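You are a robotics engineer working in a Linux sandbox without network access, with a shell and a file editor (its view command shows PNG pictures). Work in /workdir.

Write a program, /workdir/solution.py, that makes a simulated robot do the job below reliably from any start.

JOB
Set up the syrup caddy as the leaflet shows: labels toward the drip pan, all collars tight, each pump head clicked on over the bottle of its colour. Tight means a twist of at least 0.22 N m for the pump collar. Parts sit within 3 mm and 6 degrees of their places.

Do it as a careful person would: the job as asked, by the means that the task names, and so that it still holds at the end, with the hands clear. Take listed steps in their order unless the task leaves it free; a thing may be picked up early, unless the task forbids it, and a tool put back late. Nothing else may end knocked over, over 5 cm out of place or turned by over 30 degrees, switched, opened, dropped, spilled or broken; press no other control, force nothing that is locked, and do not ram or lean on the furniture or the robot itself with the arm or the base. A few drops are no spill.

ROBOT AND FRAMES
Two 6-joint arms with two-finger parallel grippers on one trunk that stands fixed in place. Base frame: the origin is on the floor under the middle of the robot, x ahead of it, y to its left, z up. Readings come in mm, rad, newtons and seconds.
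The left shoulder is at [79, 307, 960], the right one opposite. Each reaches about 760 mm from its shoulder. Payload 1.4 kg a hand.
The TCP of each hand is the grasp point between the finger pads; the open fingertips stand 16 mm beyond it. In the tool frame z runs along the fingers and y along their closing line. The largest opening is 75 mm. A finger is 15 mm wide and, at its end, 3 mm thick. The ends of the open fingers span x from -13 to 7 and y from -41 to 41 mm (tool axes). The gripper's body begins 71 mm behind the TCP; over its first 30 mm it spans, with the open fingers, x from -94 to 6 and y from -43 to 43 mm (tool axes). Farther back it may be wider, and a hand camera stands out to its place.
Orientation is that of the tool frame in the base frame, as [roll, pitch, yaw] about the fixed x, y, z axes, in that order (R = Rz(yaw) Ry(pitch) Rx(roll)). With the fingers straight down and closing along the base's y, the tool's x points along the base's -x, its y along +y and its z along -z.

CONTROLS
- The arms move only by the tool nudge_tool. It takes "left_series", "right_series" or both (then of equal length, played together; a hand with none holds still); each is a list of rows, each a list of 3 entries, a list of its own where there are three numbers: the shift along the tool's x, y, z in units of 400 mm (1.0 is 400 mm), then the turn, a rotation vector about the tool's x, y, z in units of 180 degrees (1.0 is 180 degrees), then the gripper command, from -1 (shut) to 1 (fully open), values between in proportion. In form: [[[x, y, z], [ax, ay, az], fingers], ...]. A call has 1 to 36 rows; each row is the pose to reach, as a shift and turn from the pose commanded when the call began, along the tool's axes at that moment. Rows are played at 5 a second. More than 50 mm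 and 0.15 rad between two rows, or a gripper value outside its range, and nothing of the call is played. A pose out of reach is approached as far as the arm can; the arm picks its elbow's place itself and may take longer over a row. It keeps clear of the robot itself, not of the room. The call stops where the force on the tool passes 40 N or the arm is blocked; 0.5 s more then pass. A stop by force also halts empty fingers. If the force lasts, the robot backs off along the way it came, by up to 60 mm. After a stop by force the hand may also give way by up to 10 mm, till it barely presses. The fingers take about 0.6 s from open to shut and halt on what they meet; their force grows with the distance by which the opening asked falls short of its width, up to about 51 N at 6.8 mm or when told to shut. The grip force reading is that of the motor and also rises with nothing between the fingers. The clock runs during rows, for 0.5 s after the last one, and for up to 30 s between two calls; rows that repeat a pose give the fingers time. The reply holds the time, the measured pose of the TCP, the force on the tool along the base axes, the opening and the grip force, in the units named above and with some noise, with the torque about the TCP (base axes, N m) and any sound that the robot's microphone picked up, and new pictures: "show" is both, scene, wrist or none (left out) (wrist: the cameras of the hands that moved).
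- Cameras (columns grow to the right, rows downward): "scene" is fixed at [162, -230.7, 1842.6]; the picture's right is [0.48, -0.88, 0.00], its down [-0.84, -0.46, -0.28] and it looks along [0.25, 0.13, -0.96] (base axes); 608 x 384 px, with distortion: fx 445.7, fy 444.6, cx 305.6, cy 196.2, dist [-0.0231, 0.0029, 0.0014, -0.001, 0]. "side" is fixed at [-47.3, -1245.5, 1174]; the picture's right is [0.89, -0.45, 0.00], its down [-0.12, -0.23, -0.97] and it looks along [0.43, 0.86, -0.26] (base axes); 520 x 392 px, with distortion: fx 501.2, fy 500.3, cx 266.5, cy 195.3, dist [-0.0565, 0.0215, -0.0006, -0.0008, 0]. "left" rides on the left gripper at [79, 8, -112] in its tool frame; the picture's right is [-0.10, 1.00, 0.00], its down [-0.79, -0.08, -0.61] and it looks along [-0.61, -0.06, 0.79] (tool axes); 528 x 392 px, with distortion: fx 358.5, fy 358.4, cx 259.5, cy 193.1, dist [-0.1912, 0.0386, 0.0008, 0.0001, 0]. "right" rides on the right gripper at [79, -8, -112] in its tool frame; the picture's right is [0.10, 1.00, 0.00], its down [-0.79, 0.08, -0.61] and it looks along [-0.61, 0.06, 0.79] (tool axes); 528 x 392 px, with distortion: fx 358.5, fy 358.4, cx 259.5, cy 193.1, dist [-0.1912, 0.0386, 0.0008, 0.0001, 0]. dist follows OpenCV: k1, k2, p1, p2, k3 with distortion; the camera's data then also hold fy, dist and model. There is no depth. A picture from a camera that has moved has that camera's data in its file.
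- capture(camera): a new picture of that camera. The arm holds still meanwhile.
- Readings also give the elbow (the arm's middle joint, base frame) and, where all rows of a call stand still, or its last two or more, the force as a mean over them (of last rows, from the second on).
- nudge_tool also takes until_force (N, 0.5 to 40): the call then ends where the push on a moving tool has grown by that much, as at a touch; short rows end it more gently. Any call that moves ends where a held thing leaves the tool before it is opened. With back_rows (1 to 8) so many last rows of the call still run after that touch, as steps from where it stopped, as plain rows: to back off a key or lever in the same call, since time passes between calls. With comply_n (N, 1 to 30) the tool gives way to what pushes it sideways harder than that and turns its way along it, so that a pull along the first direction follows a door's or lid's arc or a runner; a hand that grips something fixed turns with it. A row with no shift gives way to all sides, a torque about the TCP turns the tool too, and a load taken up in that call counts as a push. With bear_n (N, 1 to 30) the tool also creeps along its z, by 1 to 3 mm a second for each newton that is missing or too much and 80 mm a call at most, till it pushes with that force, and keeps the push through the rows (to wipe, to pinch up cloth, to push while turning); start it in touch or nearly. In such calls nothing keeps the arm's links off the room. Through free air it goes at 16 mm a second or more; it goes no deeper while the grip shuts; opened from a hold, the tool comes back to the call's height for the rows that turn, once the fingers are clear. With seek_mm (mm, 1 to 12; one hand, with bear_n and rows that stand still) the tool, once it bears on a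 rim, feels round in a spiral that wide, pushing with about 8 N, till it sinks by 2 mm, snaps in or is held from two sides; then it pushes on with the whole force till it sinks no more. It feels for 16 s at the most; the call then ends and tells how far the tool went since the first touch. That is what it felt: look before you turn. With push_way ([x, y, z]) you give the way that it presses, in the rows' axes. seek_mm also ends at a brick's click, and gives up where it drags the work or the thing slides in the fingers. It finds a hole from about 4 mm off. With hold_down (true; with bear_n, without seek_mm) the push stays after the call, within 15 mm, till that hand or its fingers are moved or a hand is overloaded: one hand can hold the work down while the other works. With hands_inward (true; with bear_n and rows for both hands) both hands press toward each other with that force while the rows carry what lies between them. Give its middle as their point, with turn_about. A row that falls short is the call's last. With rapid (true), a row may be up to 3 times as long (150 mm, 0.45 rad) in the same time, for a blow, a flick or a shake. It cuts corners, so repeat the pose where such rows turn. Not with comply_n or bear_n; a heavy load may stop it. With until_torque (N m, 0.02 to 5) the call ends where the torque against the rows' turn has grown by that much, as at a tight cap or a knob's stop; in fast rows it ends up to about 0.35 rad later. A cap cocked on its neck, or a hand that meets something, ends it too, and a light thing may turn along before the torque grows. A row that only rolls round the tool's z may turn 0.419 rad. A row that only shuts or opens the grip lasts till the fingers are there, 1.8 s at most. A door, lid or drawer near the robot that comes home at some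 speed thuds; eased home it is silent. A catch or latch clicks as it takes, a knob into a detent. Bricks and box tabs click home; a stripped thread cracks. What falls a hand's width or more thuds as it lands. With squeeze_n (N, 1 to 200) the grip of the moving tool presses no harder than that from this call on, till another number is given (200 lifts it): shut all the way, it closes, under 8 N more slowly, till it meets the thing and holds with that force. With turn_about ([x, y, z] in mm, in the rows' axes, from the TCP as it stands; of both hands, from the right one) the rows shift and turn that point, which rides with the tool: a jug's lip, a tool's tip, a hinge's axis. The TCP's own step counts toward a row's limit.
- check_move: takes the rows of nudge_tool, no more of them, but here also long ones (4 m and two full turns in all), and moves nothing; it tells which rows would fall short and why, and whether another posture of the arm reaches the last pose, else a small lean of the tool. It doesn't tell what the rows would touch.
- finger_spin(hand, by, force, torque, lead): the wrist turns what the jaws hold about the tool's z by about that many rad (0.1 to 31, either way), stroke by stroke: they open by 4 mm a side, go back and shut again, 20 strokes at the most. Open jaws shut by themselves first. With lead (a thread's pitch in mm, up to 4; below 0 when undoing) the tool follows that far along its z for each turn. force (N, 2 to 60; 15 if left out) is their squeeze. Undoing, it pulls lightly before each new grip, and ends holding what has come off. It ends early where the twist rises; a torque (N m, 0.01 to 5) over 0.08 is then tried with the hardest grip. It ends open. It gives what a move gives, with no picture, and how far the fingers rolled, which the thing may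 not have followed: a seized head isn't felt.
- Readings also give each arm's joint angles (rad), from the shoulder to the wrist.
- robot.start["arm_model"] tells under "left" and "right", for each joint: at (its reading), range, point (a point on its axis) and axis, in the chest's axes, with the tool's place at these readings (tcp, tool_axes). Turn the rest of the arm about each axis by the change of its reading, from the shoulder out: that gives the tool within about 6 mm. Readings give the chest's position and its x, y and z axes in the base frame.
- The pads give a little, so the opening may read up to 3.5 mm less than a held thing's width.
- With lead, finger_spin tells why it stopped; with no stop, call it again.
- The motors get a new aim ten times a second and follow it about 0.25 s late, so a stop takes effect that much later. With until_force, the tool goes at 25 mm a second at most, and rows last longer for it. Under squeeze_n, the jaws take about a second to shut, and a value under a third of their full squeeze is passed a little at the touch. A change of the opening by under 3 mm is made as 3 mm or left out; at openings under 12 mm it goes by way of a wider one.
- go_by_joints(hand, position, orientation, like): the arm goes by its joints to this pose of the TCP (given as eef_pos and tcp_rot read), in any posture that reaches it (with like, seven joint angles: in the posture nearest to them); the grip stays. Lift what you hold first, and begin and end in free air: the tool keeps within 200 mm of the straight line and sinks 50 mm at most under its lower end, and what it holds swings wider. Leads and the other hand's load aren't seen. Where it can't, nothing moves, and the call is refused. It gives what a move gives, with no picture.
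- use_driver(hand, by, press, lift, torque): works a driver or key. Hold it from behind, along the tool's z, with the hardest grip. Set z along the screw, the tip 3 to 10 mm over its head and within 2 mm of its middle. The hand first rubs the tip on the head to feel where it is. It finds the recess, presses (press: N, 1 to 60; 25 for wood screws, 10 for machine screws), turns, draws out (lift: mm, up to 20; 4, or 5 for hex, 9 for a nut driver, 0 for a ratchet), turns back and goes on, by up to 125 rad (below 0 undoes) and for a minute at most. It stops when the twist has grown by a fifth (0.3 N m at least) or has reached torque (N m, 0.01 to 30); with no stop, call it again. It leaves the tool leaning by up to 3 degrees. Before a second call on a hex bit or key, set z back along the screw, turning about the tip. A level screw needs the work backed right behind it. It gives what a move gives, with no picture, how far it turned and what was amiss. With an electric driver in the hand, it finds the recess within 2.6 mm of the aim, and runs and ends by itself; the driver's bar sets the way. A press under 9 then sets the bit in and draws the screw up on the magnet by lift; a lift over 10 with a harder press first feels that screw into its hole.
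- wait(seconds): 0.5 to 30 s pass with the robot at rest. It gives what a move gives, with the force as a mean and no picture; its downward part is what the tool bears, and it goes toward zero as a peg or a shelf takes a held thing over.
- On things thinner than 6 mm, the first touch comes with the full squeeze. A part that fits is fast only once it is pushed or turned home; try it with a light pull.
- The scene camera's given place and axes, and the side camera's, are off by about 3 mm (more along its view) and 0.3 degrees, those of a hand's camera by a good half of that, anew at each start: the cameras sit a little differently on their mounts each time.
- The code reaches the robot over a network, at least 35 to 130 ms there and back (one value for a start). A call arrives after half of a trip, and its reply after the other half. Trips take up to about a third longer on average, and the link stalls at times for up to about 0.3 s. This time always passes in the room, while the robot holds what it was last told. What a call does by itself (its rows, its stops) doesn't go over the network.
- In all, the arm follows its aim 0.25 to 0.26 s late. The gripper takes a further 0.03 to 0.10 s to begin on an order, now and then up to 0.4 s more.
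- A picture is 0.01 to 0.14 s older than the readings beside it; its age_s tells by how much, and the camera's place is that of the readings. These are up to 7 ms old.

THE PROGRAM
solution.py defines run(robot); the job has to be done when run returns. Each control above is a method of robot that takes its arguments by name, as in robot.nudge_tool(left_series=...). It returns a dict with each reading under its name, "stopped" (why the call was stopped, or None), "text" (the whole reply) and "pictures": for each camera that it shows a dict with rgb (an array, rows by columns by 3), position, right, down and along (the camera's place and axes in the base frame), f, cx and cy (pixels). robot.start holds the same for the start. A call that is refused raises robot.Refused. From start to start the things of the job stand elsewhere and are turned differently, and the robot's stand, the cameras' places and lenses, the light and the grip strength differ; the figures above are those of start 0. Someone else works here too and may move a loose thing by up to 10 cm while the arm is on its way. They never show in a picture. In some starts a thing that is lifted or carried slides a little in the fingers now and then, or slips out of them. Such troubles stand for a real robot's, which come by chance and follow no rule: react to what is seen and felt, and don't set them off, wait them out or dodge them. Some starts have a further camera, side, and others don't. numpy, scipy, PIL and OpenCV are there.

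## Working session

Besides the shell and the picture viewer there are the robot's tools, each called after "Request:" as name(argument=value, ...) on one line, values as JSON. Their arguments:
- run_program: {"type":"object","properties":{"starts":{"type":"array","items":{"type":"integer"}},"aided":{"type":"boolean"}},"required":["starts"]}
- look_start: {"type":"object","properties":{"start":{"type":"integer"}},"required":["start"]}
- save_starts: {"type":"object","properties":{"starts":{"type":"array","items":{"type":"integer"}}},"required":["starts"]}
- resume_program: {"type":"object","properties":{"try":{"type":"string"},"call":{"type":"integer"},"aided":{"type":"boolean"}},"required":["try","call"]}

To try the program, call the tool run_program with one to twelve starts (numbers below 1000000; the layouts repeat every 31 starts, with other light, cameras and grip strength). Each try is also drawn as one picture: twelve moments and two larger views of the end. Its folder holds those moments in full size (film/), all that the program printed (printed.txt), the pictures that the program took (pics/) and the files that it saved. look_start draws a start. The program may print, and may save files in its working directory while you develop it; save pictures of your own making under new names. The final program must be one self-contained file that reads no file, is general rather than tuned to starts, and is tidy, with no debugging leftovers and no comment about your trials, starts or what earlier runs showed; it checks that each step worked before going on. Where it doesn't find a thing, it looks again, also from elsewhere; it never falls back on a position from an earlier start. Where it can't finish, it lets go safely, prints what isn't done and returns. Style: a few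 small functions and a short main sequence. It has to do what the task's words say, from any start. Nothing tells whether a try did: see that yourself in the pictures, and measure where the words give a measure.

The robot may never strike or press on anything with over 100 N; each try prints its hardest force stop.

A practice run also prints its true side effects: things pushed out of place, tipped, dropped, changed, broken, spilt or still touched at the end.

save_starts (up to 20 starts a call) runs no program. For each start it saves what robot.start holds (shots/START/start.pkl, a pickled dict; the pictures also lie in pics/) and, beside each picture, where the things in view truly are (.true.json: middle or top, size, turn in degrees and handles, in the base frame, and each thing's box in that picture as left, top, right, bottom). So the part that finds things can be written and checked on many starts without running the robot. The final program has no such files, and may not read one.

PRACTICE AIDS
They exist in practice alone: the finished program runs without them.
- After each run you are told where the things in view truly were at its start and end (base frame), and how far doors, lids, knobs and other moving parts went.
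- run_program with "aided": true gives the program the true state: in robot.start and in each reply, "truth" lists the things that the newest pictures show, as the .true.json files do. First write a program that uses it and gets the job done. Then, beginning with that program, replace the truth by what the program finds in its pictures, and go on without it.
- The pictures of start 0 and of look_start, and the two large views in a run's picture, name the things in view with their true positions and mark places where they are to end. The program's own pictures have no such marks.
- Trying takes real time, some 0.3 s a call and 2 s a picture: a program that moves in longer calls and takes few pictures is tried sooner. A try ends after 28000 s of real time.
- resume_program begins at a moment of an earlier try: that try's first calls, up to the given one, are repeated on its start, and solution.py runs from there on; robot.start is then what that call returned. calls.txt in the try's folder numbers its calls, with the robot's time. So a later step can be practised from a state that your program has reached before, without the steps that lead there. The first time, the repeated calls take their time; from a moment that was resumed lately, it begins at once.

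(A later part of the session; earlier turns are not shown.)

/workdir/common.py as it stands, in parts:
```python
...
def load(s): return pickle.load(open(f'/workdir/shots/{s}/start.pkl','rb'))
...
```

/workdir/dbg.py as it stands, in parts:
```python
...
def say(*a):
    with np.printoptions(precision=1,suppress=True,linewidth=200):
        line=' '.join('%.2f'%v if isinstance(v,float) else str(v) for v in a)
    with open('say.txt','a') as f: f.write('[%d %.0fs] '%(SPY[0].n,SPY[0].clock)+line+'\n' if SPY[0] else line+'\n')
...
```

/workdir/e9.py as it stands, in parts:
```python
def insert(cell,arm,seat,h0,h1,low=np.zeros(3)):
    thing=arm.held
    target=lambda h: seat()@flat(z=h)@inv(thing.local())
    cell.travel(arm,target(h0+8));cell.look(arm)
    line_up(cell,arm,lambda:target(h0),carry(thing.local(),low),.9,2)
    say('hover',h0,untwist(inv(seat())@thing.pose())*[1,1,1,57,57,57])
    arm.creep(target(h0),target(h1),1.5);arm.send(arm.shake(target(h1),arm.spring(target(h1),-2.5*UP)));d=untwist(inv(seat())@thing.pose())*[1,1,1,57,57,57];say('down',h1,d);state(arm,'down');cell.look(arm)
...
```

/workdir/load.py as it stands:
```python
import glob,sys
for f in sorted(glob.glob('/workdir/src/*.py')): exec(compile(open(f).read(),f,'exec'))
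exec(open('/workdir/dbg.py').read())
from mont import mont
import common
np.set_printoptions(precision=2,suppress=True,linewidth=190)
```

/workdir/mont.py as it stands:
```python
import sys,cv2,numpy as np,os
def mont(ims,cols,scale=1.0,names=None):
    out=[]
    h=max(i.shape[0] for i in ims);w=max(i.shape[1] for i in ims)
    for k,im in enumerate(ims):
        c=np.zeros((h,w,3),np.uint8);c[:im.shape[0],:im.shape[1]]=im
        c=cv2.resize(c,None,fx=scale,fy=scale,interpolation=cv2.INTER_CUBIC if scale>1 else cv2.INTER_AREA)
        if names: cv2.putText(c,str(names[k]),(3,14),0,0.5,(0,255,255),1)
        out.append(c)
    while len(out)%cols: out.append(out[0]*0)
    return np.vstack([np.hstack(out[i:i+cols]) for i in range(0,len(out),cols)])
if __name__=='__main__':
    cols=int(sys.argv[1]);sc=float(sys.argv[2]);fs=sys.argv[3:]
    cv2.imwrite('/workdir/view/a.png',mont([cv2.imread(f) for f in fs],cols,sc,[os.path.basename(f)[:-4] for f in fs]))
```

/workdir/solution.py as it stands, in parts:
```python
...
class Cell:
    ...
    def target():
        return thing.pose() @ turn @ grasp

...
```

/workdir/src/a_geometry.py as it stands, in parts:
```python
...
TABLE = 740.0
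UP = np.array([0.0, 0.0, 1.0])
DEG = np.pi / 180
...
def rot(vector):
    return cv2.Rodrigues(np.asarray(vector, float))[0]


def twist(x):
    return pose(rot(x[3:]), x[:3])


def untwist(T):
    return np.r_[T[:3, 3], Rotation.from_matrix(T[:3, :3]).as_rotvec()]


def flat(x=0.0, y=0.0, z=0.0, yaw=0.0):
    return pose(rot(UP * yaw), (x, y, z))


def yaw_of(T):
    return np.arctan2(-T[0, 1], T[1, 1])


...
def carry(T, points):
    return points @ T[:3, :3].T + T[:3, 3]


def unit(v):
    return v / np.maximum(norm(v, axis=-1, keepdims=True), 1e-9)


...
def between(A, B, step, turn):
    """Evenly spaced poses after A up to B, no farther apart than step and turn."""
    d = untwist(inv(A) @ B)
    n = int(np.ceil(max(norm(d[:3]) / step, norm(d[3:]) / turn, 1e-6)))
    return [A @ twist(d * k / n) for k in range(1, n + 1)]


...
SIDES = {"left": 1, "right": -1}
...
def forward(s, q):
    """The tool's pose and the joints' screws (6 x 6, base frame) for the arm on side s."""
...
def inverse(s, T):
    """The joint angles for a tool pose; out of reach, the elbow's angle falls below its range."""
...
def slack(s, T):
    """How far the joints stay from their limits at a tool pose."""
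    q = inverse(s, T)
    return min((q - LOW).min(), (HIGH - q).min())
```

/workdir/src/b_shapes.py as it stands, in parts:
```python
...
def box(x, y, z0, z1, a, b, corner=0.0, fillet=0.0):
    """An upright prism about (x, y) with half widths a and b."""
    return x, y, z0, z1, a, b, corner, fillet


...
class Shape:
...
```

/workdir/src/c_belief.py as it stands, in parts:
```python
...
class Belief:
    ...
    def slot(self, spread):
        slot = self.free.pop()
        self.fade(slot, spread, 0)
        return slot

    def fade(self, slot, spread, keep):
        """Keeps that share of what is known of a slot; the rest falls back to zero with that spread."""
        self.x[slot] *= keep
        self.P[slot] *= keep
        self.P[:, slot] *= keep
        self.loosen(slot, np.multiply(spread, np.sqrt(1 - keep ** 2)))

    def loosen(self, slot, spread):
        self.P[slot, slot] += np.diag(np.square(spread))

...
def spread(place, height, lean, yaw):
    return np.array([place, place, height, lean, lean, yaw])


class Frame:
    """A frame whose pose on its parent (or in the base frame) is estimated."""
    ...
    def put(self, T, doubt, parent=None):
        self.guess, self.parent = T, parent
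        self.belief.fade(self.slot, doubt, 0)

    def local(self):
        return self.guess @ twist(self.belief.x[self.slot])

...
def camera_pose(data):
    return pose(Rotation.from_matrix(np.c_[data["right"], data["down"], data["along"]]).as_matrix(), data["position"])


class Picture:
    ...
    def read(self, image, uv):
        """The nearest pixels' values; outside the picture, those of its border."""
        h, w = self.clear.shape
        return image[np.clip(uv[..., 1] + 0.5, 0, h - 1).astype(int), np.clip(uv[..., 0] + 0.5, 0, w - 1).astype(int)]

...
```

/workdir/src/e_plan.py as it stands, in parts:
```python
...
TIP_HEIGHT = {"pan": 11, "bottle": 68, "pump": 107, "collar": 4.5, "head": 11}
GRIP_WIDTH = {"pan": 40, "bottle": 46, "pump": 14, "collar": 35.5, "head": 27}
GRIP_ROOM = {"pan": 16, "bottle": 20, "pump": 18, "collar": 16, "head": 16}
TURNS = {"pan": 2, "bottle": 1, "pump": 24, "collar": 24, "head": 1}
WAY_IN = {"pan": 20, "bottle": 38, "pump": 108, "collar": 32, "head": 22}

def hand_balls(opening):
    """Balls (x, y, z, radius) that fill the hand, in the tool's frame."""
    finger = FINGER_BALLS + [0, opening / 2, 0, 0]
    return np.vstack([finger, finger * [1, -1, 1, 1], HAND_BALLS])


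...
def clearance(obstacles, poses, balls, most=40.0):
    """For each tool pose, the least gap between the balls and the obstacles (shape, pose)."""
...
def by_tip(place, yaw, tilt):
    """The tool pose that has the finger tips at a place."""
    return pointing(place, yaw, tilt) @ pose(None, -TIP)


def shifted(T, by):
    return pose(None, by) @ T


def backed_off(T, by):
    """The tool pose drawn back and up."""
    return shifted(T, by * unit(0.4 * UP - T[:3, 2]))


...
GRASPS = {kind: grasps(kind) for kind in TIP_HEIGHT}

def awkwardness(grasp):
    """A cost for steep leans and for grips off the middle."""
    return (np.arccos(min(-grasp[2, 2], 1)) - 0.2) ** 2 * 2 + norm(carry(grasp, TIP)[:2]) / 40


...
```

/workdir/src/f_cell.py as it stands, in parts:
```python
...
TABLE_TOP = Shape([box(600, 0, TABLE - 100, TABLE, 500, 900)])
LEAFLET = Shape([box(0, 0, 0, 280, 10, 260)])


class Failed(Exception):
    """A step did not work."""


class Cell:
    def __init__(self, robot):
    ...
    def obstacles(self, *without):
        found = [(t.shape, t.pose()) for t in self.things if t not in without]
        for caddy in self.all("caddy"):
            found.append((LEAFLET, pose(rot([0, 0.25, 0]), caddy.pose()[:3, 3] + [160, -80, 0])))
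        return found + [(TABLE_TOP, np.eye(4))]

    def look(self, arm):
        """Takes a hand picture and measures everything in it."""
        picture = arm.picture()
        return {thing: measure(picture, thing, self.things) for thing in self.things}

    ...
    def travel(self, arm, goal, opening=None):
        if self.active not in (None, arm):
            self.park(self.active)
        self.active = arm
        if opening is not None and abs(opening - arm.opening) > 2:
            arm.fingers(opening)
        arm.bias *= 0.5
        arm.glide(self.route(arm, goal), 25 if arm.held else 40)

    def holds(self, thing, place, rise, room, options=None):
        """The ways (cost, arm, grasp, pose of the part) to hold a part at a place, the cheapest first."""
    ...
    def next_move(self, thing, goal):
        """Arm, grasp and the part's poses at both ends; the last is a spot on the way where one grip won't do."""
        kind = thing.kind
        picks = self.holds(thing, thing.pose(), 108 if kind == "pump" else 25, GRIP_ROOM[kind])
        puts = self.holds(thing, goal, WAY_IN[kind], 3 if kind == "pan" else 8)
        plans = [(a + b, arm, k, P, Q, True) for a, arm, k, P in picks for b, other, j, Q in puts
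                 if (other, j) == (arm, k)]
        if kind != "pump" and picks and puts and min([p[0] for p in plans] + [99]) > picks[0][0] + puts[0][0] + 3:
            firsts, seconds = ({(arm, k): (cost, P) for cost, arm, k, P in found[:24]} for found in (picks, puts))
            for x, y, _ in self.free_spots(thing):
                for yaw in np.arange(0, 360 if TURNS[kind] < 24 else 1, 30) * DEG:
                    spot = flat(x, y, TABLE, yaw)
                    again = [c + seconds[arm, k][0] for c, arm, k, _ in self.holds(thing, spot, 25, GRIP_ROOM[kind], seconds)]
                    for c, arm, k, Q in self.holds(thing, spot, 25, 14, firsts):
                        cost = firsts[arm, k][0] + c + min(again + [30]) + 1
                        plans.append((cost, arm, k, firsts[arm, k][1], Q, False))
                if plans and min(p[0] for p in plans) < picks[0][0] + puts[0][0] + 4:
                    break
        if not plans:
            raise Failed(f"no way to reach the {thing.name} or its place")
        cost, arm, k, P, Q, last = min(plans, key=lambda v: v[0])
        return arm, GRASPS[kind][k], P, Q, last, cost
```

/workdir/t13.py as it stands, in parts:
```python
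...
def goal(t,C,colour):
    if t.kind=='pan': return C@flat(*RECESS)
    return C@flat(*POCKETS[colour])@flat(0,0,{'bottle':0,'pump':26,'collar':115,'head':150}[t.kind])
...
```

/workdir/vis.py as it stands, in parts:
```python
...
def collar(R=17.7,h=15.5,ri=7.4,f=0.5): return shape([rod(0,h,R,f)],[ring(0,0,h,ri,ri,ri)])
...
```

```bash
cd /workdir && cat runs/013_start28/say.txt | tail -42 | cut -c1-260; cat runs/015_start28/say.txt | tail -30 | cut -c1-260
```

```text
left_tcp_rot: [-3.088, 0.843, 2.499]
left_ft_force: [-3.0, 3.1, 5.0]
left_moment: [0.02, -0.03, -0.02]
left_width: 25.8
left_gripper_force: 36.9
left_joint angles: [0.846, 0.887, 0.0, 0.986, 0.428, 1.669, 0.134]
left_elbow: [209.1, 132.1, 1126.8]
right_eef_pos: [201.5, -481.6, 1009.8]
right_tcp_rot: [3.109, 0.016, 2.306]
right_ft_force: [0.4, 0.4, -0.2]
right_moment: [0.0, -0.05, 0.0]
right_width: 48.3
right_gripper_force: 0.0
right_joint angles: [-0.918, 0.0, 0.0, 1.705, 1.424, 1.536, -0.082]
right_elbow: [72.2, -316.0, 1224.1]
left joints allow a turn about the tool's z of: [2.269, -1.92]
chest position: [-0.1, 0.1, 960.1]
chest axes: [[1.0, 0.0, 0.0001], [0.0, 1.0, 0.0], [-0.0001, 0.0, 1.0]]
[238 1310s]   look q=0.42 w=25.8 red head true [472.0, -169.0, 919.0] z [905.0, 932.0] yaw -102.00 tilt 2 | est-true [-0.1  0.6  0.2] yaw -101.1 tilt 1.6
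[239 1312s] 10 [ -3.3   2.  152.6   0.6   0.8   0.6] [ -8.5  11.1 -14.5] [-2.8 -2.6 -0.4]
[239 1312s] clock: 1312.3
left_eef_pos: [479.7, -158.5, 915.7]
left_tcp_rot: [-3.1, 0.817, 2.489]
left_ft_force: [-1.6, 1.4, 9.9]
left_moment: [-0.08, -0.07, -0.01]
left_width: 25.8
left_gripper_force: 36.9
left_joint angles: [0.846, 0.89, 0.0, 0.974, 0.463, 1.672, 0.133]
left_elbow: [209.0, 130.9, 1125.8]
right_eef_pos: [201.5, -481.6, 1009.8]
right_tcp_rot: [3.109, 0.016, 2.306]
right_ft_force: [-0.9, 0.8, 0.3]
right_moment: [-0.03, -0.05, 0.04]
right_width: 48.3
right_gripper_force: 0.0
right_joint angles: [-0.92, 0.0, 0.0, 1.705, 1.424, 1.536, -0.082]
right_elbow: [72.2, -316.0, 1224.1]
left joints allow a turn about the tool's z of: [2.269, -1.92]
chest position: [-0.2, 0.2, 960.1]
chest axes: [[1.0, 0.0, 0.0002], [0.0, 1.0, -0.0001], [-0.0002, 0.0001, 1.0]]
[240 1312s]   look q=0.42 w=25.8 red head true [467.0, -169.0, 917.0] z [904.0, 930.0] yaw -102.00 tilt 1 | est-true [0.5 1.7 0.3] yaw -101.5 tilt 0.9
[241 1316s] !! nudge_tool stopped in row 8 (left hand): the arm was blocked; the commanded pose is now the measured one []
[554 1345s] down [-0.2 -1.9  0.3] [-1.2 -3.5 -0.1] [-2.6 -2.7 -0.  -0.4  0.2  0.1] F [1.1, -2.2, 2.4]
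[557 1352s] !! nudge_tool None ['heard: thud']
[559 1354s] !! capture None ['taken']
[559 1354s]  yellow head true [508.0, 11.0, 749.0] z [728.0, 770.0] yaw 45.00 tilt 83 | est-true [-29.4 -97.1 184.1] yaw -101.1 tilt 1.0
[559 1354s] press bear left yaw/tilt [-45.  36.] e25 [  0.  177.2 111.8 271.4  32.5 -10. ]
[562 1358s] !! capture None ['taken']
[566 1369s] 4 tip [  4.1  -3.3 -13.7] turn [-0.3 -1.6  0.3] lag [ -8.6  -5.5 -20.5   0.6   1.2  -0.3] F [3.0, -1.9, 4.0]
[567 1369s] !! capture None ['taken']
[567 1369s]  yellow head true [508.0, 11.0, 749.0] z [728.0, 770.0] yaw 45.00 tilt 83 | est-true [-29.4 -97.1 184.1] yaw -101.1 tilt 1.0
[568 1372s] 8 tip [ 10.6  -9.  -12.5] turn [-0.4 -4.6  0.4] lag [ -3.2  -5.2 -25.    0.6   4.2  -0.6] F [2.1, -0.8, 6.5]
[569 1372s] !! capture None ['taken']
[569 1372s]  yellow head true [508.0, 11.0, 749.0] z [728.0, 770.0] yaw 45.00 tilt 83 | est-true [-29.4 -97.1 184.1] yaw -101.1 tilt 1.0
[570 1375s] 11 tip [ 13.8 -11.6 -12.7] turn [-0.6 -6.6  0.5] lag [ -1.8  -6.1 -28.    0.5   6.2  -0.6] F [-0.4, 0.4, 8.7]
[571 1375s] !! capture None ['taken']
[571 1375s]  yellow head true [508.0, 11.0, 749.0] z [728.0, 770.0] yaw 45.00 tilt 83 | est-true [-29.4 -97.1 184.1] yaw -101.1 tilt 1.0
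[572 1378s] 14 tip [ 17.9 -15.7 -13. ] turn [-0.5 -8.6  0.6] lag [  0.7  -5.9 -32.4   0.3   8.2  -0.8] F [-1.8, 2.4, 13.7]
[573 1378s] !! capture None ['taken']
[573 1378s]  yellow head true [508.0, 11.0, 749.0] z [728.0, 770.0] yaw 45.00 tilt 83 | est-true [-29.4 -97.1 184.1] yaw -101.1 tilt 1.0
[574 1381s] 17 tip [ 27.3 -20.9 -13.4] turn [ -0.9 -11.8   0.6] lag [  5.   -8.9 -40.5   0.6  11.4  -0.8] F [-4.9, 5.3, 13.9]
[575 1381s] !! capture None ['taken']
[575 1381s]  yellow head true [508.0, 11.0, 749.0] z [728.0, 770.0] yaw 45.00 tilt 83 | est-true [-29.4 -97.1 184.1] yaw -101.1 tilt 1.0
[576 1385s] !! nudge_tool stopped in row 12 (left hand): the arm was blocked (hand on something outside); the commanded pose is now the measured one ['stops so far: 1', 'stopped in row 12 (left hand): the arm was blocked (hand on something outside); the comman
[577 1386s] !! go_by_joints None ['stops so far: 1']
[577 1386s] X 20 stopped in row 12 (left hand): the arm was blocked (hand on something outside); the commanded pose is now the measured one
[578 1386s] !! go_by_joints None ['stops so far: 1']
[579 1389s] !! nudge_tool None ['stops so far: 1']
[580 1389s] !! capture None ['taken']
[580 1389s]  yellow head true [508.0, 11.0, 749.0] z [728.0, 770.0] yaw 45.00 tilt 83 | est-true [-29.4 -97.1 184.1] yaw -101.1 tilt 1.0
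[580 1389s]  yellow bottle true [494.0, -93.0, 815.0] z [752.0, 878.0] yaw -101.00 tilt 0 | est-true [ 1.9  0.1 -0.7] yaw -101.3 tilt 0.3
[580 1389s]  caddy true [452.0, -165.0, 761.0] z [740.0, 782.0] yaw -101.00 tilt 0 | est-true [ 0.3 -0.4 -0.1] yaw -100.8 tilt 0.0
```

```bash
cd /workdir && cat e3.py | head -70; cat e4.py | head -60; for d in runs/00[5-9]*; do echo $d; wc -l $d/printed.txt; done
```

```text
K=np.array([80,80,80,10,10,10.])
def run(robot):
    log=[]
    R=Arm(robot,'right',log);L=Arm(robot,'left',log);d=np.radians
    try:
        R.go(tool([450,-100,950],d(30),d(25)))
        R.go(tool([555,18,830],d(10),d(35)),grip=-1)
        R.go(tool([553,20,778],d(10),d(35)),step=10)
        off=np.zeros(6)
        for x in list(range(545,455,-8))+[460]*4:
            qt=ik('right',tool([x,20,780],d(10),d(30)))
            R.go(fk('right',qt+off),step=10)
            off+=0.7*(qt-R.q());print(things(R.last,'syrup caddy')[0]['centre'],R.meas()[:3,3])
        R.snap();R.snap('side')
        R.go(R.meas());R.go(tool([475,20,790],d(10),d(30)));R.go(tool([475,20,900],d(10),d(30)));R.snap();R.snap('scene')
    finally:
        pickle.dump(log,open('log.pkl','wb'))
def run(robot):
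    log=[];rng=np.random.default_rng(1)
    R=Arm(robot,'right',log);L=Arm(robot,'left',log);d=np.radians
    try:
        sync(R,tool([200,-500,1000],d(-50),0));sync(L,tool([200,500,1000],d(50),0));print(L.last['text'])
        r=R.snap('scene');c=np.array(things(r,'syrup caddy')[0]['centre'])
        for A in (R,L):
            s=SIGN[A.side];n=0
            A.go(tool([330,250*s,1000],0,0))
            while n<24:
                tg=c+[rng.uniform(-120,20),rng.uniform(-80,80)+(120 if s>0 else 0),0]
                T=tool([0,0,0],d(rng.uniform(-100,100)),d(rng.uniform(0,40)));a=d(37.6-rng.uniform(12,22))
                p=np.array([79,8*s,-112])+rng.uniform(230,420)*np.array([-np.sin(a),0,np.cos(a)]);T[:3,3]=tg-T[:3,:3]@p
                if not ok(A.side,T,0.12) or T[2,3]<905 or T[2,3]>1020 or T[0,3]<250: continue
                if abs(ik(A.side,T)[5])>1.7 or T[0,3]>c[0]+30: continue
                n+=1;settle(A,T);A.snap()
            A.go(tool([330,250*s,1000],0,0))
            if A is R:
                T=tool([400,-150,900],d(10),d(20))
                R.go(tool([400,-150,1000],d(10),d(20)))
                for g in (0.2,-0.4,-1,1): R.go(R.cmd,grip=g,hold=3);R.snap()
            else:
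                for g in (0.2,-0.4,-1,1): L.go(L.cmd,grip=g,hold=3);L.snap()
            A.go(tool([200,500*s,1000],d(50*s),0))
    finally:
        pickle.dump(log,open('log.pkl','wb'))
runs/005_start10
45 runs/005_start10/printed.txt
runs/006_start10
6 runs/006_start10/printed.txt
runs/007_start10
5 runs/007_start10/printed.txt
runs/008_start10
40 runs/008_start10/printed.txt
runs/009_start27
228 runs/009_start27/printed.txt
runs/009_start7
228 runs/009_start7/printed.txt
runs/009_start9
228 runs/009_start9/printed.txt
```

```bash
cd /workdir && cat runs/008_start10/printed.txt | cut -c1-250; cat runs/008_start10/calls.txt | cut -c1-200 | head -30
```

```text
go right t 2.8 cmd [ 450. -100.  950.] err [-5.4 -0.5  1.8] [0.27 0.64 0.43] F [-1.7, -1.1, -1.3] M [0.02, 0.03, 0.04] w 74.9 0.1
go right t 4.5 cmd [555.  18. 830.] err [0.8 1.1 7.8] [ 0.79 -0.28  0.58] F [-3.1, -2.4, 0.1] M [0.03, 0.01, 0.02] w 0.0 42.4
go right t 6.5 cmd [553.  20. 778.] err [ 2.8  1.7 11.7] [ 0.73 -0.46  0.57] F [1.4, 1.8, 1.9] M [-0.02, 0.07, 0.06] w 0.0 41.4
go right t 7.9 cmd [545.  20. 780.] err [ 4.5 -0.2  7.6] [ 0.07 -1.41  0.01] F [0.7, 0.2, 0.2] M [-0.04, -0.01, 0.01] w 0.0 41.5
[539.0, 25.0, 761.0] [549.5  19.8 787.6]
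go right t 9.0 cmd [534.1  20.  774.8] err [15.1  1.1 11.2] [ 0.91 -3.05 -0.37] F [-0.5, -1.4, 2.3] M [0.01, -0.04, 0.02] w 0.0 41.2
[539.0, 25.0, 761.0] [549.2  21.1 786. ]
go right t 10.2 cmd [517.1  19.  770.9] err [31.2  2.7 16. ] [ 2.51 -6.05 -1.41] F [6.3, 1.8, 1.6] M [0.03, 0.07, 0.01] w 0.0 41.6
[539.0, 25.0, 761.0] [548.3  21.7 786.9]
go right t 11.6 cmd [495.5  16.7 767.7] err [50.3  4.9 19.4] [ 4.15 -9.63 -2.52] F [9.2, 1.3, -0.3] M [0.1, 0.0, 0.05] w 0.0 41.9
[539.0, 25.0, 761.0] [545.8  21.6 787.1]
go right t 13.1 cmd [470.1  13.4 765.1] err [61.4  6.9 24.5] [  4.74 -11.86  -3.43] F [10.7, 1.7, 0.4] M [0.03, 0.0, 0.01] w 0.0 41.6
[528.0, 24.0, 761.0] [531.5  20.3 789.6]
go right t 14.4 cmd [449.1  11.  760.9] err [71.5  9.2 30. ] [  5.1  -13.87  -3.9 ] F [12.2, 1.1, 1.3] M [0.1, -0.02, 0.05] w 0.0 41.9
[519.0, 23.0, 761.0] [520.6  20.2 790.9]
go right t 15.8 cmd [429.8   8.9 755.8] err [77.2 11.7 35.7] [  5.52 -15.66  -3.94] F [11.7, -2.0, 2.2] M [0.05, -0.04, -0.01] w 0.0 41.3
[508.0, 24.0, 761.0] [507.   20.6 791.5]
STOP stopped in row 3 (right hand): the arm was blocked (hand on something outside); the commanded pose is now the measured one
go right t 17.5 cmd [414.3   6.3 749.9] err [97.3 16.2 47.6] [  6.87 -20.28  -5.17] F [-0.6, -0.2, 0.2] M [-0.02, -0.11, -0.06] w 0.0 42.1
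[503.0, 24.0, 761.0] [511.6  22.5 797.5]
go right t 18.9 cmd [3.899e+02 7.000e-01 7.437e+02] err [115.8  20.7  51.3] [  7.98 -22.87  -5.46] F [5.1, 0.9, 2.5] M [-0.03, 0.0, 0.02] w 0.0 41.6
[503.0, 24.0, 761.0] [505.7  21.4 795. ]
go right t 20.2 cmd [364.4  -5.1 739.5] err [139.1  26.4  54.8] [  9.89 -26.45  -6.92] F [6.4, 0.2, 3.5] M [0.03, 0.02, 0.1] w 0.0 42.2
[503.0, 24.0, 761.0] [503.5  21.3 794.3]
go right t 21.6 cmd [335.5 -12.7 738. ] err [165.7  34.8  55.8] [ 12.14 -31.48  -8.6 ] F [11.7, 0.5, 2.1] M [0.03, -0.05, 0.1] w 0.0 41.5
[503.0, 24.0, 761.0] [501.2  22.1 793.8]
go right t 23.2 cmd [303.2 -22.8 740.7] err [179.5  46.1  53.5] [ 13.75 -34.95  -9.18] F [14.0, 1.8, 4.6] M [-0.04, 0.0, -0.05] w 0.0 41.7
[487.0, 25.0, 761.0] [482.7  23.3 794.2]
STOP stopped in row 4 (right hand): the arm was blocked (hand on something outside); the commanded pose is now the measured one
go right t 25.1 cmd [288.  -28.  741.3] err [202.6  54.8  60.3] [ 15.19 -41.06 -10.39] F [0.1, 0.5, -0.5] M [-0.01, -0.1, -0.01] w 0.0 41.6
[482.0, 25.0, 761.0] [490.6  26.8 801.6]
go right t 26.7 cmd [266.5 -36.8 742.7] err [215.1  61.4  55.3] [ 15.92 -42.65 -10.51] F [0.4, -0.6, 0.3] M [0.01, -0.07, -0.01] w 0.0 41.8
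[482.0, 25.0, 761.0] [481.6  24.6 798. ]
go right t 27.9 cmd [251.6 -44.4 740.1] err [229.4  69.   57.3] [ 17.09 -45.27 -11.27] F [1.7, -1.7, 3.6] M [-0.02, -0.06, 0.01] w 0.0 41.6
[482.0, 25.0, 761.0] [481.   24.6 797.4]
go right t 29.0 cmd [237.5 -52.4 738.2] err [242.5  76.8  58.2] [ 18.16 -47.41 -11.76] F [0.3, -2.2, 6.2] M [0.0, -0.03, -0.01] w 0.0 41.4
[482.0, 25.0, 761.0] [480.   24.4 796.4]
go right t 31.3 cmd [480.   24.4 796.4] err [112.8  -2.2 155.1] [ 14.1  -36.16  -8.99] F [0.2, -0.5, 0.6] M [0.01, 0.05, 0.02] w 0.0 42.1
go right t 32.3 cmd [475.  20. 790.] err [120.6  -0.8 166.4] [ 14.8  -37.71  -9.77] F [-0.1, -0.2, 0.5] M [-0.01, 0.04, -0.03] w 0.0 41.8
go right t 33.7 cmd [475.  20. 900.] err [ 56.9 -18.9 138.5] [ 14.93 -37.68  -8.99] F [1.0, 0.8, -0.1] M [0.02, -0.02, 0.01] w 0.0 41.8
1 2.8 s nudge_tool
2 4.5 s nudge_tool
3 6.5 s nudge_tool
4 7.9 s nudge_tool
5 9.0 s nudge_tool
6 10.2 s nudge_tool
7 11.6 s nudge_tool
8 13.1 s nudge_tool
9 14.4 s nudge_tool
10 15.8 s nudge_tool
11 17.5 s nudge_tool
12 18.9 s nudge_tool
13 20.2 s nudge_tool
14 21.6 s nudge_tool
15 23.2 s nudge_tool
16 25.1 s nudge_tool
17 26.7 s nudge_tool
18 27.9 s nudge_tool
19 29.0 s nudge_tool
20 29.1 s capture
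21 29.1 s capture
22 31.3 s nudge_tool
23 32.3 s nudge_tool
24 33.7 s nudge_tool
25 33.7 s capture
26 33.8 s capture
```

View /workdir/runs/008_start10/film.png

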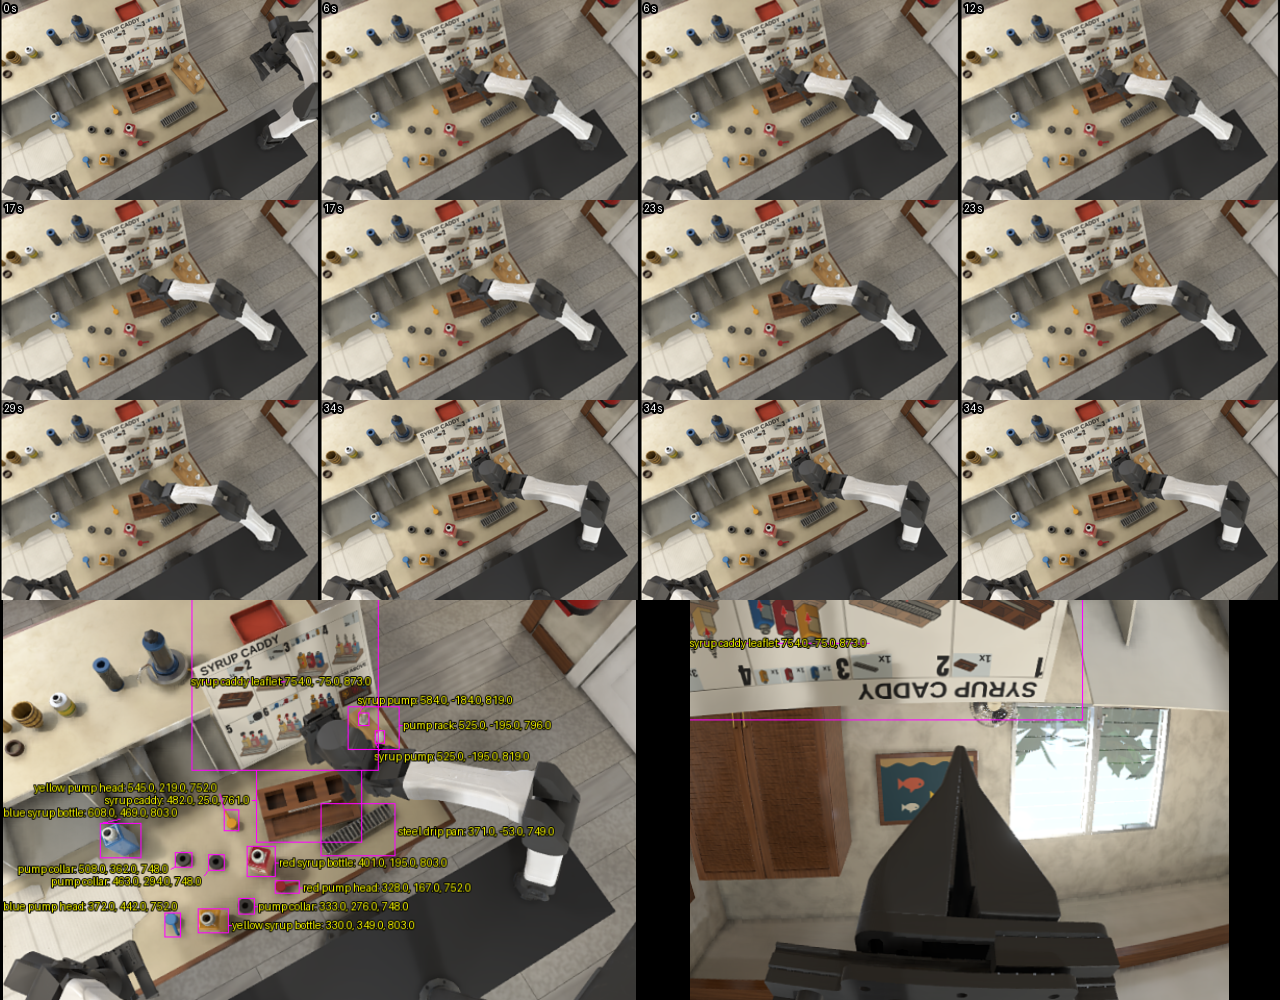

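```bash
cd /workdir
cat > src/d_arm.py <<'E'
# ---------------------------------------------------------------- an arm

TIP = np.array([1.0, 0.0, 16.0])
STIFFNESS = np.array([80, 80, 80, 10, 10, 10]) * 1000.0
FRICTION = np.array([4.5, 13, 9.5, 7, 7.5, 6]) / 1000
BACKLASH = np.array([3.6, 0.8, 0.3, 0.2, 1.3, 1.2]) / 1000
WOBBLE = np.array([1.5, 1.2, 1.2, 2, 2, 2]) / 1000
WEIGHT = {"bottle": 2.2, "pan": 0.8}


class Failed(Exception):
    """A step did not work."""


class Stopped(Failed):
    """The robot stopped a move before its end."""


class Arm:
    """Moves one arm by true poses: the readings are corrected by the estimated errors of its joints."""

    def __init__(self, robot, side, belief):
        self.robot, self.side, self.s, self.belief = robot, side, SIDES[side], belief
        self.foot = Frame(belief, flat(60, 300 * self.s, 920), spread(3, 3, 0.007, 0.004))
        self.zero = belief.slot([0.012, 0.012, 0.012, 0.05, 0.04, 0.05])
        self.wobble = belief.slot(WOBBLE)
        self.q, self.play, self.bias, self.friction = None, np.zeros(6), np.zeros(6), FRICTION
        self.grip, self.held, self.heard = 1.0, None, ""
        self.note(robot.start)
        self.command = self.reading
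        mount = inv(self.reading) @ camera_pose(robot.start["pictures"][side])
        self.camera = Frame(belief, mount, spread(1.5, 3, 0.0025, 0.0025), self)

    def note(self, reply):
        self.opening, self.moment = reply[f"{self.side}_width"], reply[f"{self.side}_moment"]
        self.heard += "".join(line for line in reply.get("text", "").splitlines() if line.startswith("heard"))
        turn = Rotation.from_euler("xyz", reply[f"{self.side}_tcp_rot"]).as_matrix()
        self.reading, self.joints = pose(turn, reply[f"{self.side}_eef_pos"]), reply[f"{self.side}_joint angles"]
        q = inverse(self.s, self.reading)
        if self.q is not None:
            self.play = np.clip(self.play - (q - self.q), -BACKLASH, BACKLASH)
            moved = np.abs(q - self.q).max()
            self.belief.fade(self.wobble, WOBBLE, np.exp(-moved / 0.3 - 0.15 * min(moved / 0.005, 1)))
        self.q = q

    def error(self, q):
        """What the joints' true angles have over their readings."""
        sag = [0, 0.003 * (0.6 + np.sin(q[1])), 0.005, 0, 0, 0]
        return self.belief.x[self.zero] + self.belief.x[self.wobble] + sag

    def mounting(self):
        return self.foot.pose() @ inv(self.foot.guess)

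    def pose(self):
        return self.mounting() @ forward(self.s, self.q + self.play + self.error(self.q))[0]

    def jacobian(self):
        J, screws = self.foot.jacobian(), forward(self.s, self.q + self.error(self.q))[1]
        J[:, self.zero] = J[:, self.wobble] = screws
        return J

    def angles(self, T):
        """The readings that the joints have at a true pose."""
        q = inverse(self.s, inv(self.mounting()) @ T)
        return q - self.error(q)

    def picture(self):
        data = self.robot.capture(camera=self.side)["pictures"][self.side]
        return Picture(data, self.camera, self.opening)

    def send(self, poses, **options):
        """Plays commanded poses, as the robot reckons them."""
        path = [self.command]
        for T in poses:
            path += between(path[-1], T, 48, 0.145)
        for k in range(1, len(path), 36):
            steps = [untwist(inv(self.command) @ T) for T in path[k:k + 36]]
            rows = [[list(d[:3] / 400), list(d[3:] / np.pi), float(self.grip)] for d in steps]
            reply = self.robot.nudge_tool(**{f"{self.side}_series": rows}, **options)
            self.note(reply)
            self.command = path[k:k + 36][-1]
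            if reply["stopped"]:
                self.resume()
                raise Stopped(reply["stopped"])

    def resume(self):
        """Commands the pose that the arm has reached."""
        self.command = forward(self.s, self.q + self.bias)[0]
        angles = Rotation.from_matrix(self.command[:3, :3]).as_euler("xyz")
        self.note(self.robot.go_by_joints(hand=self.side, position=list(self.command[:3, 3]),
                                          orientation=list(angles), like=list(self.joints)))

    def spring(self, q, force):
        """The joint offsets that make the finger tips bear their load and press with a force (N, base axes)."""
        T, screws = forward(self.s, q + self.error(q))
        force = force + UP * (WEIGHT.get(self.held.kind, 0) if self.held else 0)
        return screws.T @ np.r_[force, np.cross(carry(T, TIP), force)] / STIFFNESS

    def follow(self, path, forces=(0, 0, 0), **options):
        """Goes along true poses, each joint led by its friction; gives the joints' shortfall and last ways."""
        rows, way, last = [], np.zeros(6), self.q + self.play
        for T, force in zip(path, np.broadcast_to(forces, (len(path), 3))):
            q = self.angles(T)
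            way, last = np.clip(way + (q - last) / 0.0008, -1, 1), q
            motor = q + BACKLASH * way - self.play * (1 - np.abs(way))
            rows.append(forward(self.s, motor + self.bias + self.friction * way + self.spring(q, force))[0])
        self.send(rows + rows[-1:], **options)
        return motor - self.q, way

    def line(self, stops, step):
        """Poses from here through the stops, slowing down toward the end."""
        path = [self.pose()]
        for T in stops:
            path += between(path[-1], T, step, min(step / 200, 0.13))
        rest = untwist(inv(path[-1]) @ path[-2])
        return path[1:-1] + [path[-1] @ twist(rest * share) for share in (0.4, 0.1)] * bool(
            norm(rest[:3]) + 200 * norm(rest[3:]) > 6) + path[-1:]

    def glide(self, stops, step=30.0):
        """Goes through free air, and learns from it how the joints trail their commands."""
        start = self.q
        short, way = self.follow(self.line(stops, step))
        if np.abs(short).max() > 0.1:
            self.resume()
            raise Stopped("the arm fell short")
        gain = 0.4 + 0.5 * min(np.abs(self.q - start).max() / 0.3, 1)
        self.bias = np.clip(self.bias + gain * short * np.abs(way), -0.04, 0.04)
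        self.friction = np.clip(self.friction + (0.9 - gain) / 4 * short * way, 0.5 * FRICTION, 1.8 * FRICTION)

    def miss(self, T, point=TIP):
        return carry(T, point) - carry(self.pose(), point)

    def settle(self, T, point=TIP, within=1.0, tries=3):
        """Brings a point of the tool's frame to where it is at the pose T."""
        for _ in range(tries):
            if norm(self.miss(T, point) * [1, 1, 0.5]) < within:
                break
            self.glide([T], 8)

    def press(self, T, force, rows=4):
        """Builds up a force at the finger tips while they stay at a pose."""
        self.follow([T] * rows, np.outer(np.linspace(0.4, 1, rows), force))

    def relax(self):
        """Takes the push off what the hand touches."""
        self.follow([self.pose()])

    def fingers(self, opening, **options):
        self.grip = min(opening / 37.5 - 1, 1)
        self.send([self.command] * 2, **options)


E
python3 - <<'E'
import re
s=open('/workdir/src/f_cell.py').read()
s=s.replace('''class Failed(Exception):
    """A step did not work."""


''','')
s=s.replace('''LEAFLET = Shape''','''BODY = Shape([box(40, 0, 700, 856, 130, 433), box(-20, 0, 800, 2000, 43, 43, 43)]
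             + [box(60, y, 800, 1250, 58, 58, 58) for y in (-300, 300)])
LEAFLET = Shape''')
s=s.replace("return found + [(TABLE_TOP, np.eye(4))]","return found + [(BODY, np.eye(4)), (TABLE_TOP, np.eye(4))]")
s=s.replace("        arm.bias *= 0.5\n","")
s=s.replace("        puts = self.holds(thing, goal, WAY_IN[kind], 3 if kind == \"pan\" else 8)\n","        puts = self.holds(thing, goal, WAY_IN[kind], 3 if kind == \"pan\" else 8)\n        puts = [p for p in puts if tilt_of(GRASPS[kind][p[2]]) < MOST_TILT[kind] * DEG] or puts\n")
open('/workdir/src/f_cell.py','w').write(s)
s=open('/workdir/src/e_plan.py').read()
s=s.replace('''WAY_IN =''','''MOST_TILT = {"pan": 36, "bottle": 36, "pump": 51, "collar": 31, "head": 16}
WAY_IN =''')
s=s.replace('''def awkwardness(grasp):''','''def tilt_of(T):
    """How far a tool pose leans from straight down."""
    return np.arccos(min(-T[2, 2], 1))


def awkwardness(grasp):''').replace("(np.arccos(min(-grasp[2, 2], 1)) - 0.2)","(tilt_of(grasp) - 0.2)")
open('/workdir/src/e_plan.py','w').write(s)
E
python3 -c "
from load import *
d=common.load(0);print([k for k in d if k!='pictures']);print(d.get('text'))"
```

```text
['stopped', 'text', 'clock', 'left_eef_pos', 'left_tcp_rot', 'left_ft_force', 'left_moment', 'left_width', 'left_gripper_force', 'left_joint angles', 'left_elbow', 'right_eef_pos', 'right_tcp_rot', 'right_ft_force', 'right_moment', 'right_width', 'right_gripper_force', 'right_joint angles', 'right_elbow', 'chest position', 'chest axes', 'arm_model']
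clock: 0.0
left_eef_pos: [292.8, 411.6, 979.0]
left_tcp_rot: [3.126, -0.016, -3.136]
left_ft_force: [0.1, 0.0, 0.1]
left_moment: [0.01, 0.01, -0.02]
left_width: 75.0
left_gripper_force: 0.1
left_joint angles: [-0.374, 0.108, 0.0, 1.719, 1.325, 1.592, -0.367]
left_elbow: [105.0, 318.1, 1222.0]
right_eef_pos: [217.8, -505.8, 1034.5]
right_tcp_rot: [-3.119, 0.002, 3.137]
right_ft_force: [-0.1, 0.3, -0.3]
right_moment: [-0.02, 0.01, 0.0]
right_width: 75.0
right_gripper_force: 0.1
right_joint angles: [-0.785, 0.065, 0.0, 1.541, 1.518, 1.587, -0.782]
right_elbow: [86.3, -325.9, 1223.0]
chest position: [-0.1, -0.0, 960.1]
chest axes: [[1.0, -0.0004, 0.0], [0.0004, 1.0, 0.0], [0.0, 0.0, 1.0]]
```

```bash
cd /workdir && cat > src/g_steps.py <<'E'
# ---------------------------------------------------------------- handling a part

SQUEEZE = {"pan": 30, "bottle": 40, "pump": 30, "collar": 30, "head": 200}


def reach_for(cell, arm, target, opening):
    """Brings the open hand to the pose that target() gives, looking twice on the way."""
    cell.travel(arm, backed_off(target(), 55), opening)
    cell.look(arm)
    arm.glide([backed_off(target(), 24)], 14)
    cell.look(arm)
    arm.settle(backed_off(target(), 24), within=3)
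    arm.glide([target()], 9)
    arm.settle(target(), within=1.5, tries=2)


def take_hold(arm, thing, turn):
    """Lets a gripped part ride on the hand: the pads have centred it and set it upright between them."""
    T = inv(arm.pose()) @ thing.pose() @ turn
    axis = unit(T[:3, 2] * [1, 0, 1])
    T[:3, :3] = rot(np.cross(T[:3, 2], axis)) @ T[:3, :3]
    if thing.kind in ("pan", "bottle"):
        T = T @ flat(yaw=np.pi / 4 - (np.arctan2(T[1, 0], T[1, 1]) + np.pi / 4) % (np.pi / 2))
        T = T @ flat(yaw=-2 * (np.pi / 4 - (np.arctan2(T[1, 0], T[1, 1]) + np.pi / 4) % (np.pi / 2)) * 0)
    T[1, 3] = 0
    thing.put(T, spread(1.2, 1.2, 0.015, 0.03), arm)
    arm.held = thing


def pick(cell, arm, thing, grasp, turned):
    turn, width = inv(thing.pose()) @ turned, GRIP_WIDTH[thing.kind]
    reach_for(cell, arm, lambda: thing.pose() @ turn @ grasp, width + GRIP_ROOM[thing.kind])
    arm.fingers(0, squeeze_n=SQUEEZE[thing.kind])
    if not width - 6 < arm.opening < width + 3:
        raise Failed(f"the fingers missed the {thing.name}")
    take_hold(arm, thing, turn)
    arm.glide([shifted(arm.pose(), UP * (108 if thing.kind == "pump" else 25))], 12)


def let_go(cell, arm, parent, T, doubt, room=12):
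    arm.relax()
    thing, arm.held = arm.held, None
    arm.fingers(arm.opening + room)
    thing.put(T, doubt, parent)
    arm.glide([backed_off(arm.pose(), 55)], 14)
    cell.look(arm)


def set_down(cell, arm, spot):
    thing = arm.held
    cell.travel(arm, shifted(spot @ inv(thing.local()), UP * 20))
    cell.look(arm)
    T = spot @ inv(thing.local())
    arm.glide([shifted(T, UP * 6)], 8)
    arm.follow(arm.line([shifted(T, UP * -2)], 3), -1.5 * UP)
    P = thing.pose()
    let_go(cell, arm, None, flat(*P[:2, 3], TABLE, yaw_of(P)), spread(2, 0.3, 0.002, 0.04), 16)


def fetch(cell, thing, goal):
    """Gets a part into a grip in which it can be put at the goal; gives the arm and the turn it will have there."""
    for _ in range(4):
        arm, grasp, turned, end, last, _ = cell.next_move(thing, goal())
        say('move', thing.name, arm.side, last, 'tilt', np.degrees(tilt_of(grasp)).round(), 'yaws', np.degrees([yaw_of(turned @ grasp), yaw_of(end @ grasp)]).round(), end[:3, 3].round())
        turn = inv(goal()) @ end
        pick(cell, arm, thing, grasp, turned)
        if last:
            return arm, turn
        set_down(cell, arm, end)
    raise Failed(f"no grip found for the {thing.name}")


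# ---------------------------------------------------------------- screwing a collar on

def strokes(cell, collar):
    """The arm, its lean and the longest run of headings (falling) through which it can turn a collar."""
    place, obstacles, runs = collar.pose()[:3, 3] + UP * TIP_HEIGHT["collar"], cell.obstacles(collar), []
    yaws = np.arange(180, -181, -10) * DEG
    for arm in cell.arms:
        for tilt in (15, 10, 20, 25, 30, 35, 40):
            poses = [by_tip(place, yaw, tilt * DEG) for yaw in yaws]
            good = np.array([slack(arm.s, T) > 0.2 for T in poses]) & (clearance(obstacles, poses, hand_balls(48)) > 2)
            for run in np.split(np.arange(len(yaws)), np.flatnonzero(np.diff(good)) + 1):
                if good[run[0]] and len(run) > 3:
                    runs.append((len(run) - abs(tilt - 15) / 4 + (arm is cell.active), arm, tilt * DEG, yaws[run]))
    if not runs:
        raise Failed("no room to turn the collar")
    return max(runs, key=lambda v: v[0])[1:]


def tighten(cell, collar):
    """Runs a collar down its thread with a light grip, then twists it tight with the hardest."""
    arm, tilt, yaws = strokes(cell, collar)
    say('strokes', arm.side, np.degrees([tilt, yaws[0], yaws[-1]]))

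    def at(yaw):
        return by_tip(collar.pose()[:3, 3] + UP * TIP_HEIGHT["collar"], yaw, tilt)

    def arc(a, b):
        return [at(yaw) for yaw in np.linspace(a, b, int(abs(a - b) / 0.125) + 2)[1:]]

    def swing_back(yaw):
        arm.fingers(48)
        arm.follow(arc(yaw, yaws[0]))
        arm.settle(at(yaws[0]), within=2, tries=1)

    def turned_to():
        yaw = yaws[0] - (yaws[0] - yaw_of(arm.pose()) + 0.3) % (2 * np.pi) + 0.3
        collar.guess = shifted(collar.guess, -UP * (yaws[0] - yaw) * PITCH / (2 * np.pi))
        return yaw

    middle = yaws[len(yaws) // 2]
    reach_for(cell, arm, lambda: at(middle), 50)
    swing_back(middle)
    for _ in range(int(26 / (yaws[0] - yaws[-1])) + 4):
        arm.fingers(0, squeeze_n=14)
        try:
            arm.follow(arc(yaws[0], yaws[-1]), until_torque=0.15)
        except Stopped:
            swing_back(turned_to())
            arm.fingers(0, squeeze_n=200)
            for yaw in np.arange(yaws[0], max(yaws[-1], yaws[0] - 60 * DEG), -6 * DEG)[1:]:
                arm.follow([at(yaw)])
                say('  twist', np.degrees(yaw), arm.moment)
                if arm.moment[2] > TIGHT:
                    arm.relax()
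                    arm.fingers(48)
                    arm.glide([backed_off(arm.pose(), 55)], 14)
                    cell.belief.loosen(collar.slot, spread(0.5, 1.5, 0.01, 0))
                    cell.look(arm)
                    return
        swing_back(turned_to())
    raise Failed("the collar does not get tight")


PITCH, TIGHT = 2.0, 0.45

E
python3 - <<'E'
s=open('/workdir/src/g_steps.py').read()
s=s.replace('''        T = T @ flat(yaw=np.pi / 4 - (np.arctan2(T[1, 0], T[1, 1]) + np.pi / 4) % (np.pi / 2))
        T = T @ flat(yaw=-2 * (np.pi / 4 - (np.arctan2(T[1, 0], T[1, 1]) + np.pi / 4) % (np.pi / 2)) * 0)
''','''        T = T @ flat(yaw=np.pi / 4 - (np.arctan2(T[1, 0], T[1, 1]) + np.pi / 4) % (np.pi / 2))
''')
open('/workdir/src/g_steps.py','w').write(s)
E
python3 - <<'E'
import sys;sys.path.insert(0,'/workdir')
import os;os.chdir('/workdir')
from load import *
T=inv(by_tip((0,0,68),0.0,0.4))@flat(yaw=0.05)
T2=T@flat(yaw=np.pi / 4 - (np.arctan2(T[1, 0], T[1, 1]) + np.pi / 4) % (np.pi / 2))
print(T[1,:3],T2[1,:3])
T=inv(by_tip((0,0,68),np.pi/2,0.4))@flat(yaw=0.05)
T2=T@flat(yaw=np.pi / 4 - (np.arctan2(T[1, 0], T[1, 1]) + np.pi / 4) % (np.pi / 2))
print(T[1,:3],T2[1,:3])
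E
```

```text
[0.05 1.   0.  ] [-0.  1.  0.]
[-1.    0.05  0.  ] [-1.  0.  0.]
```

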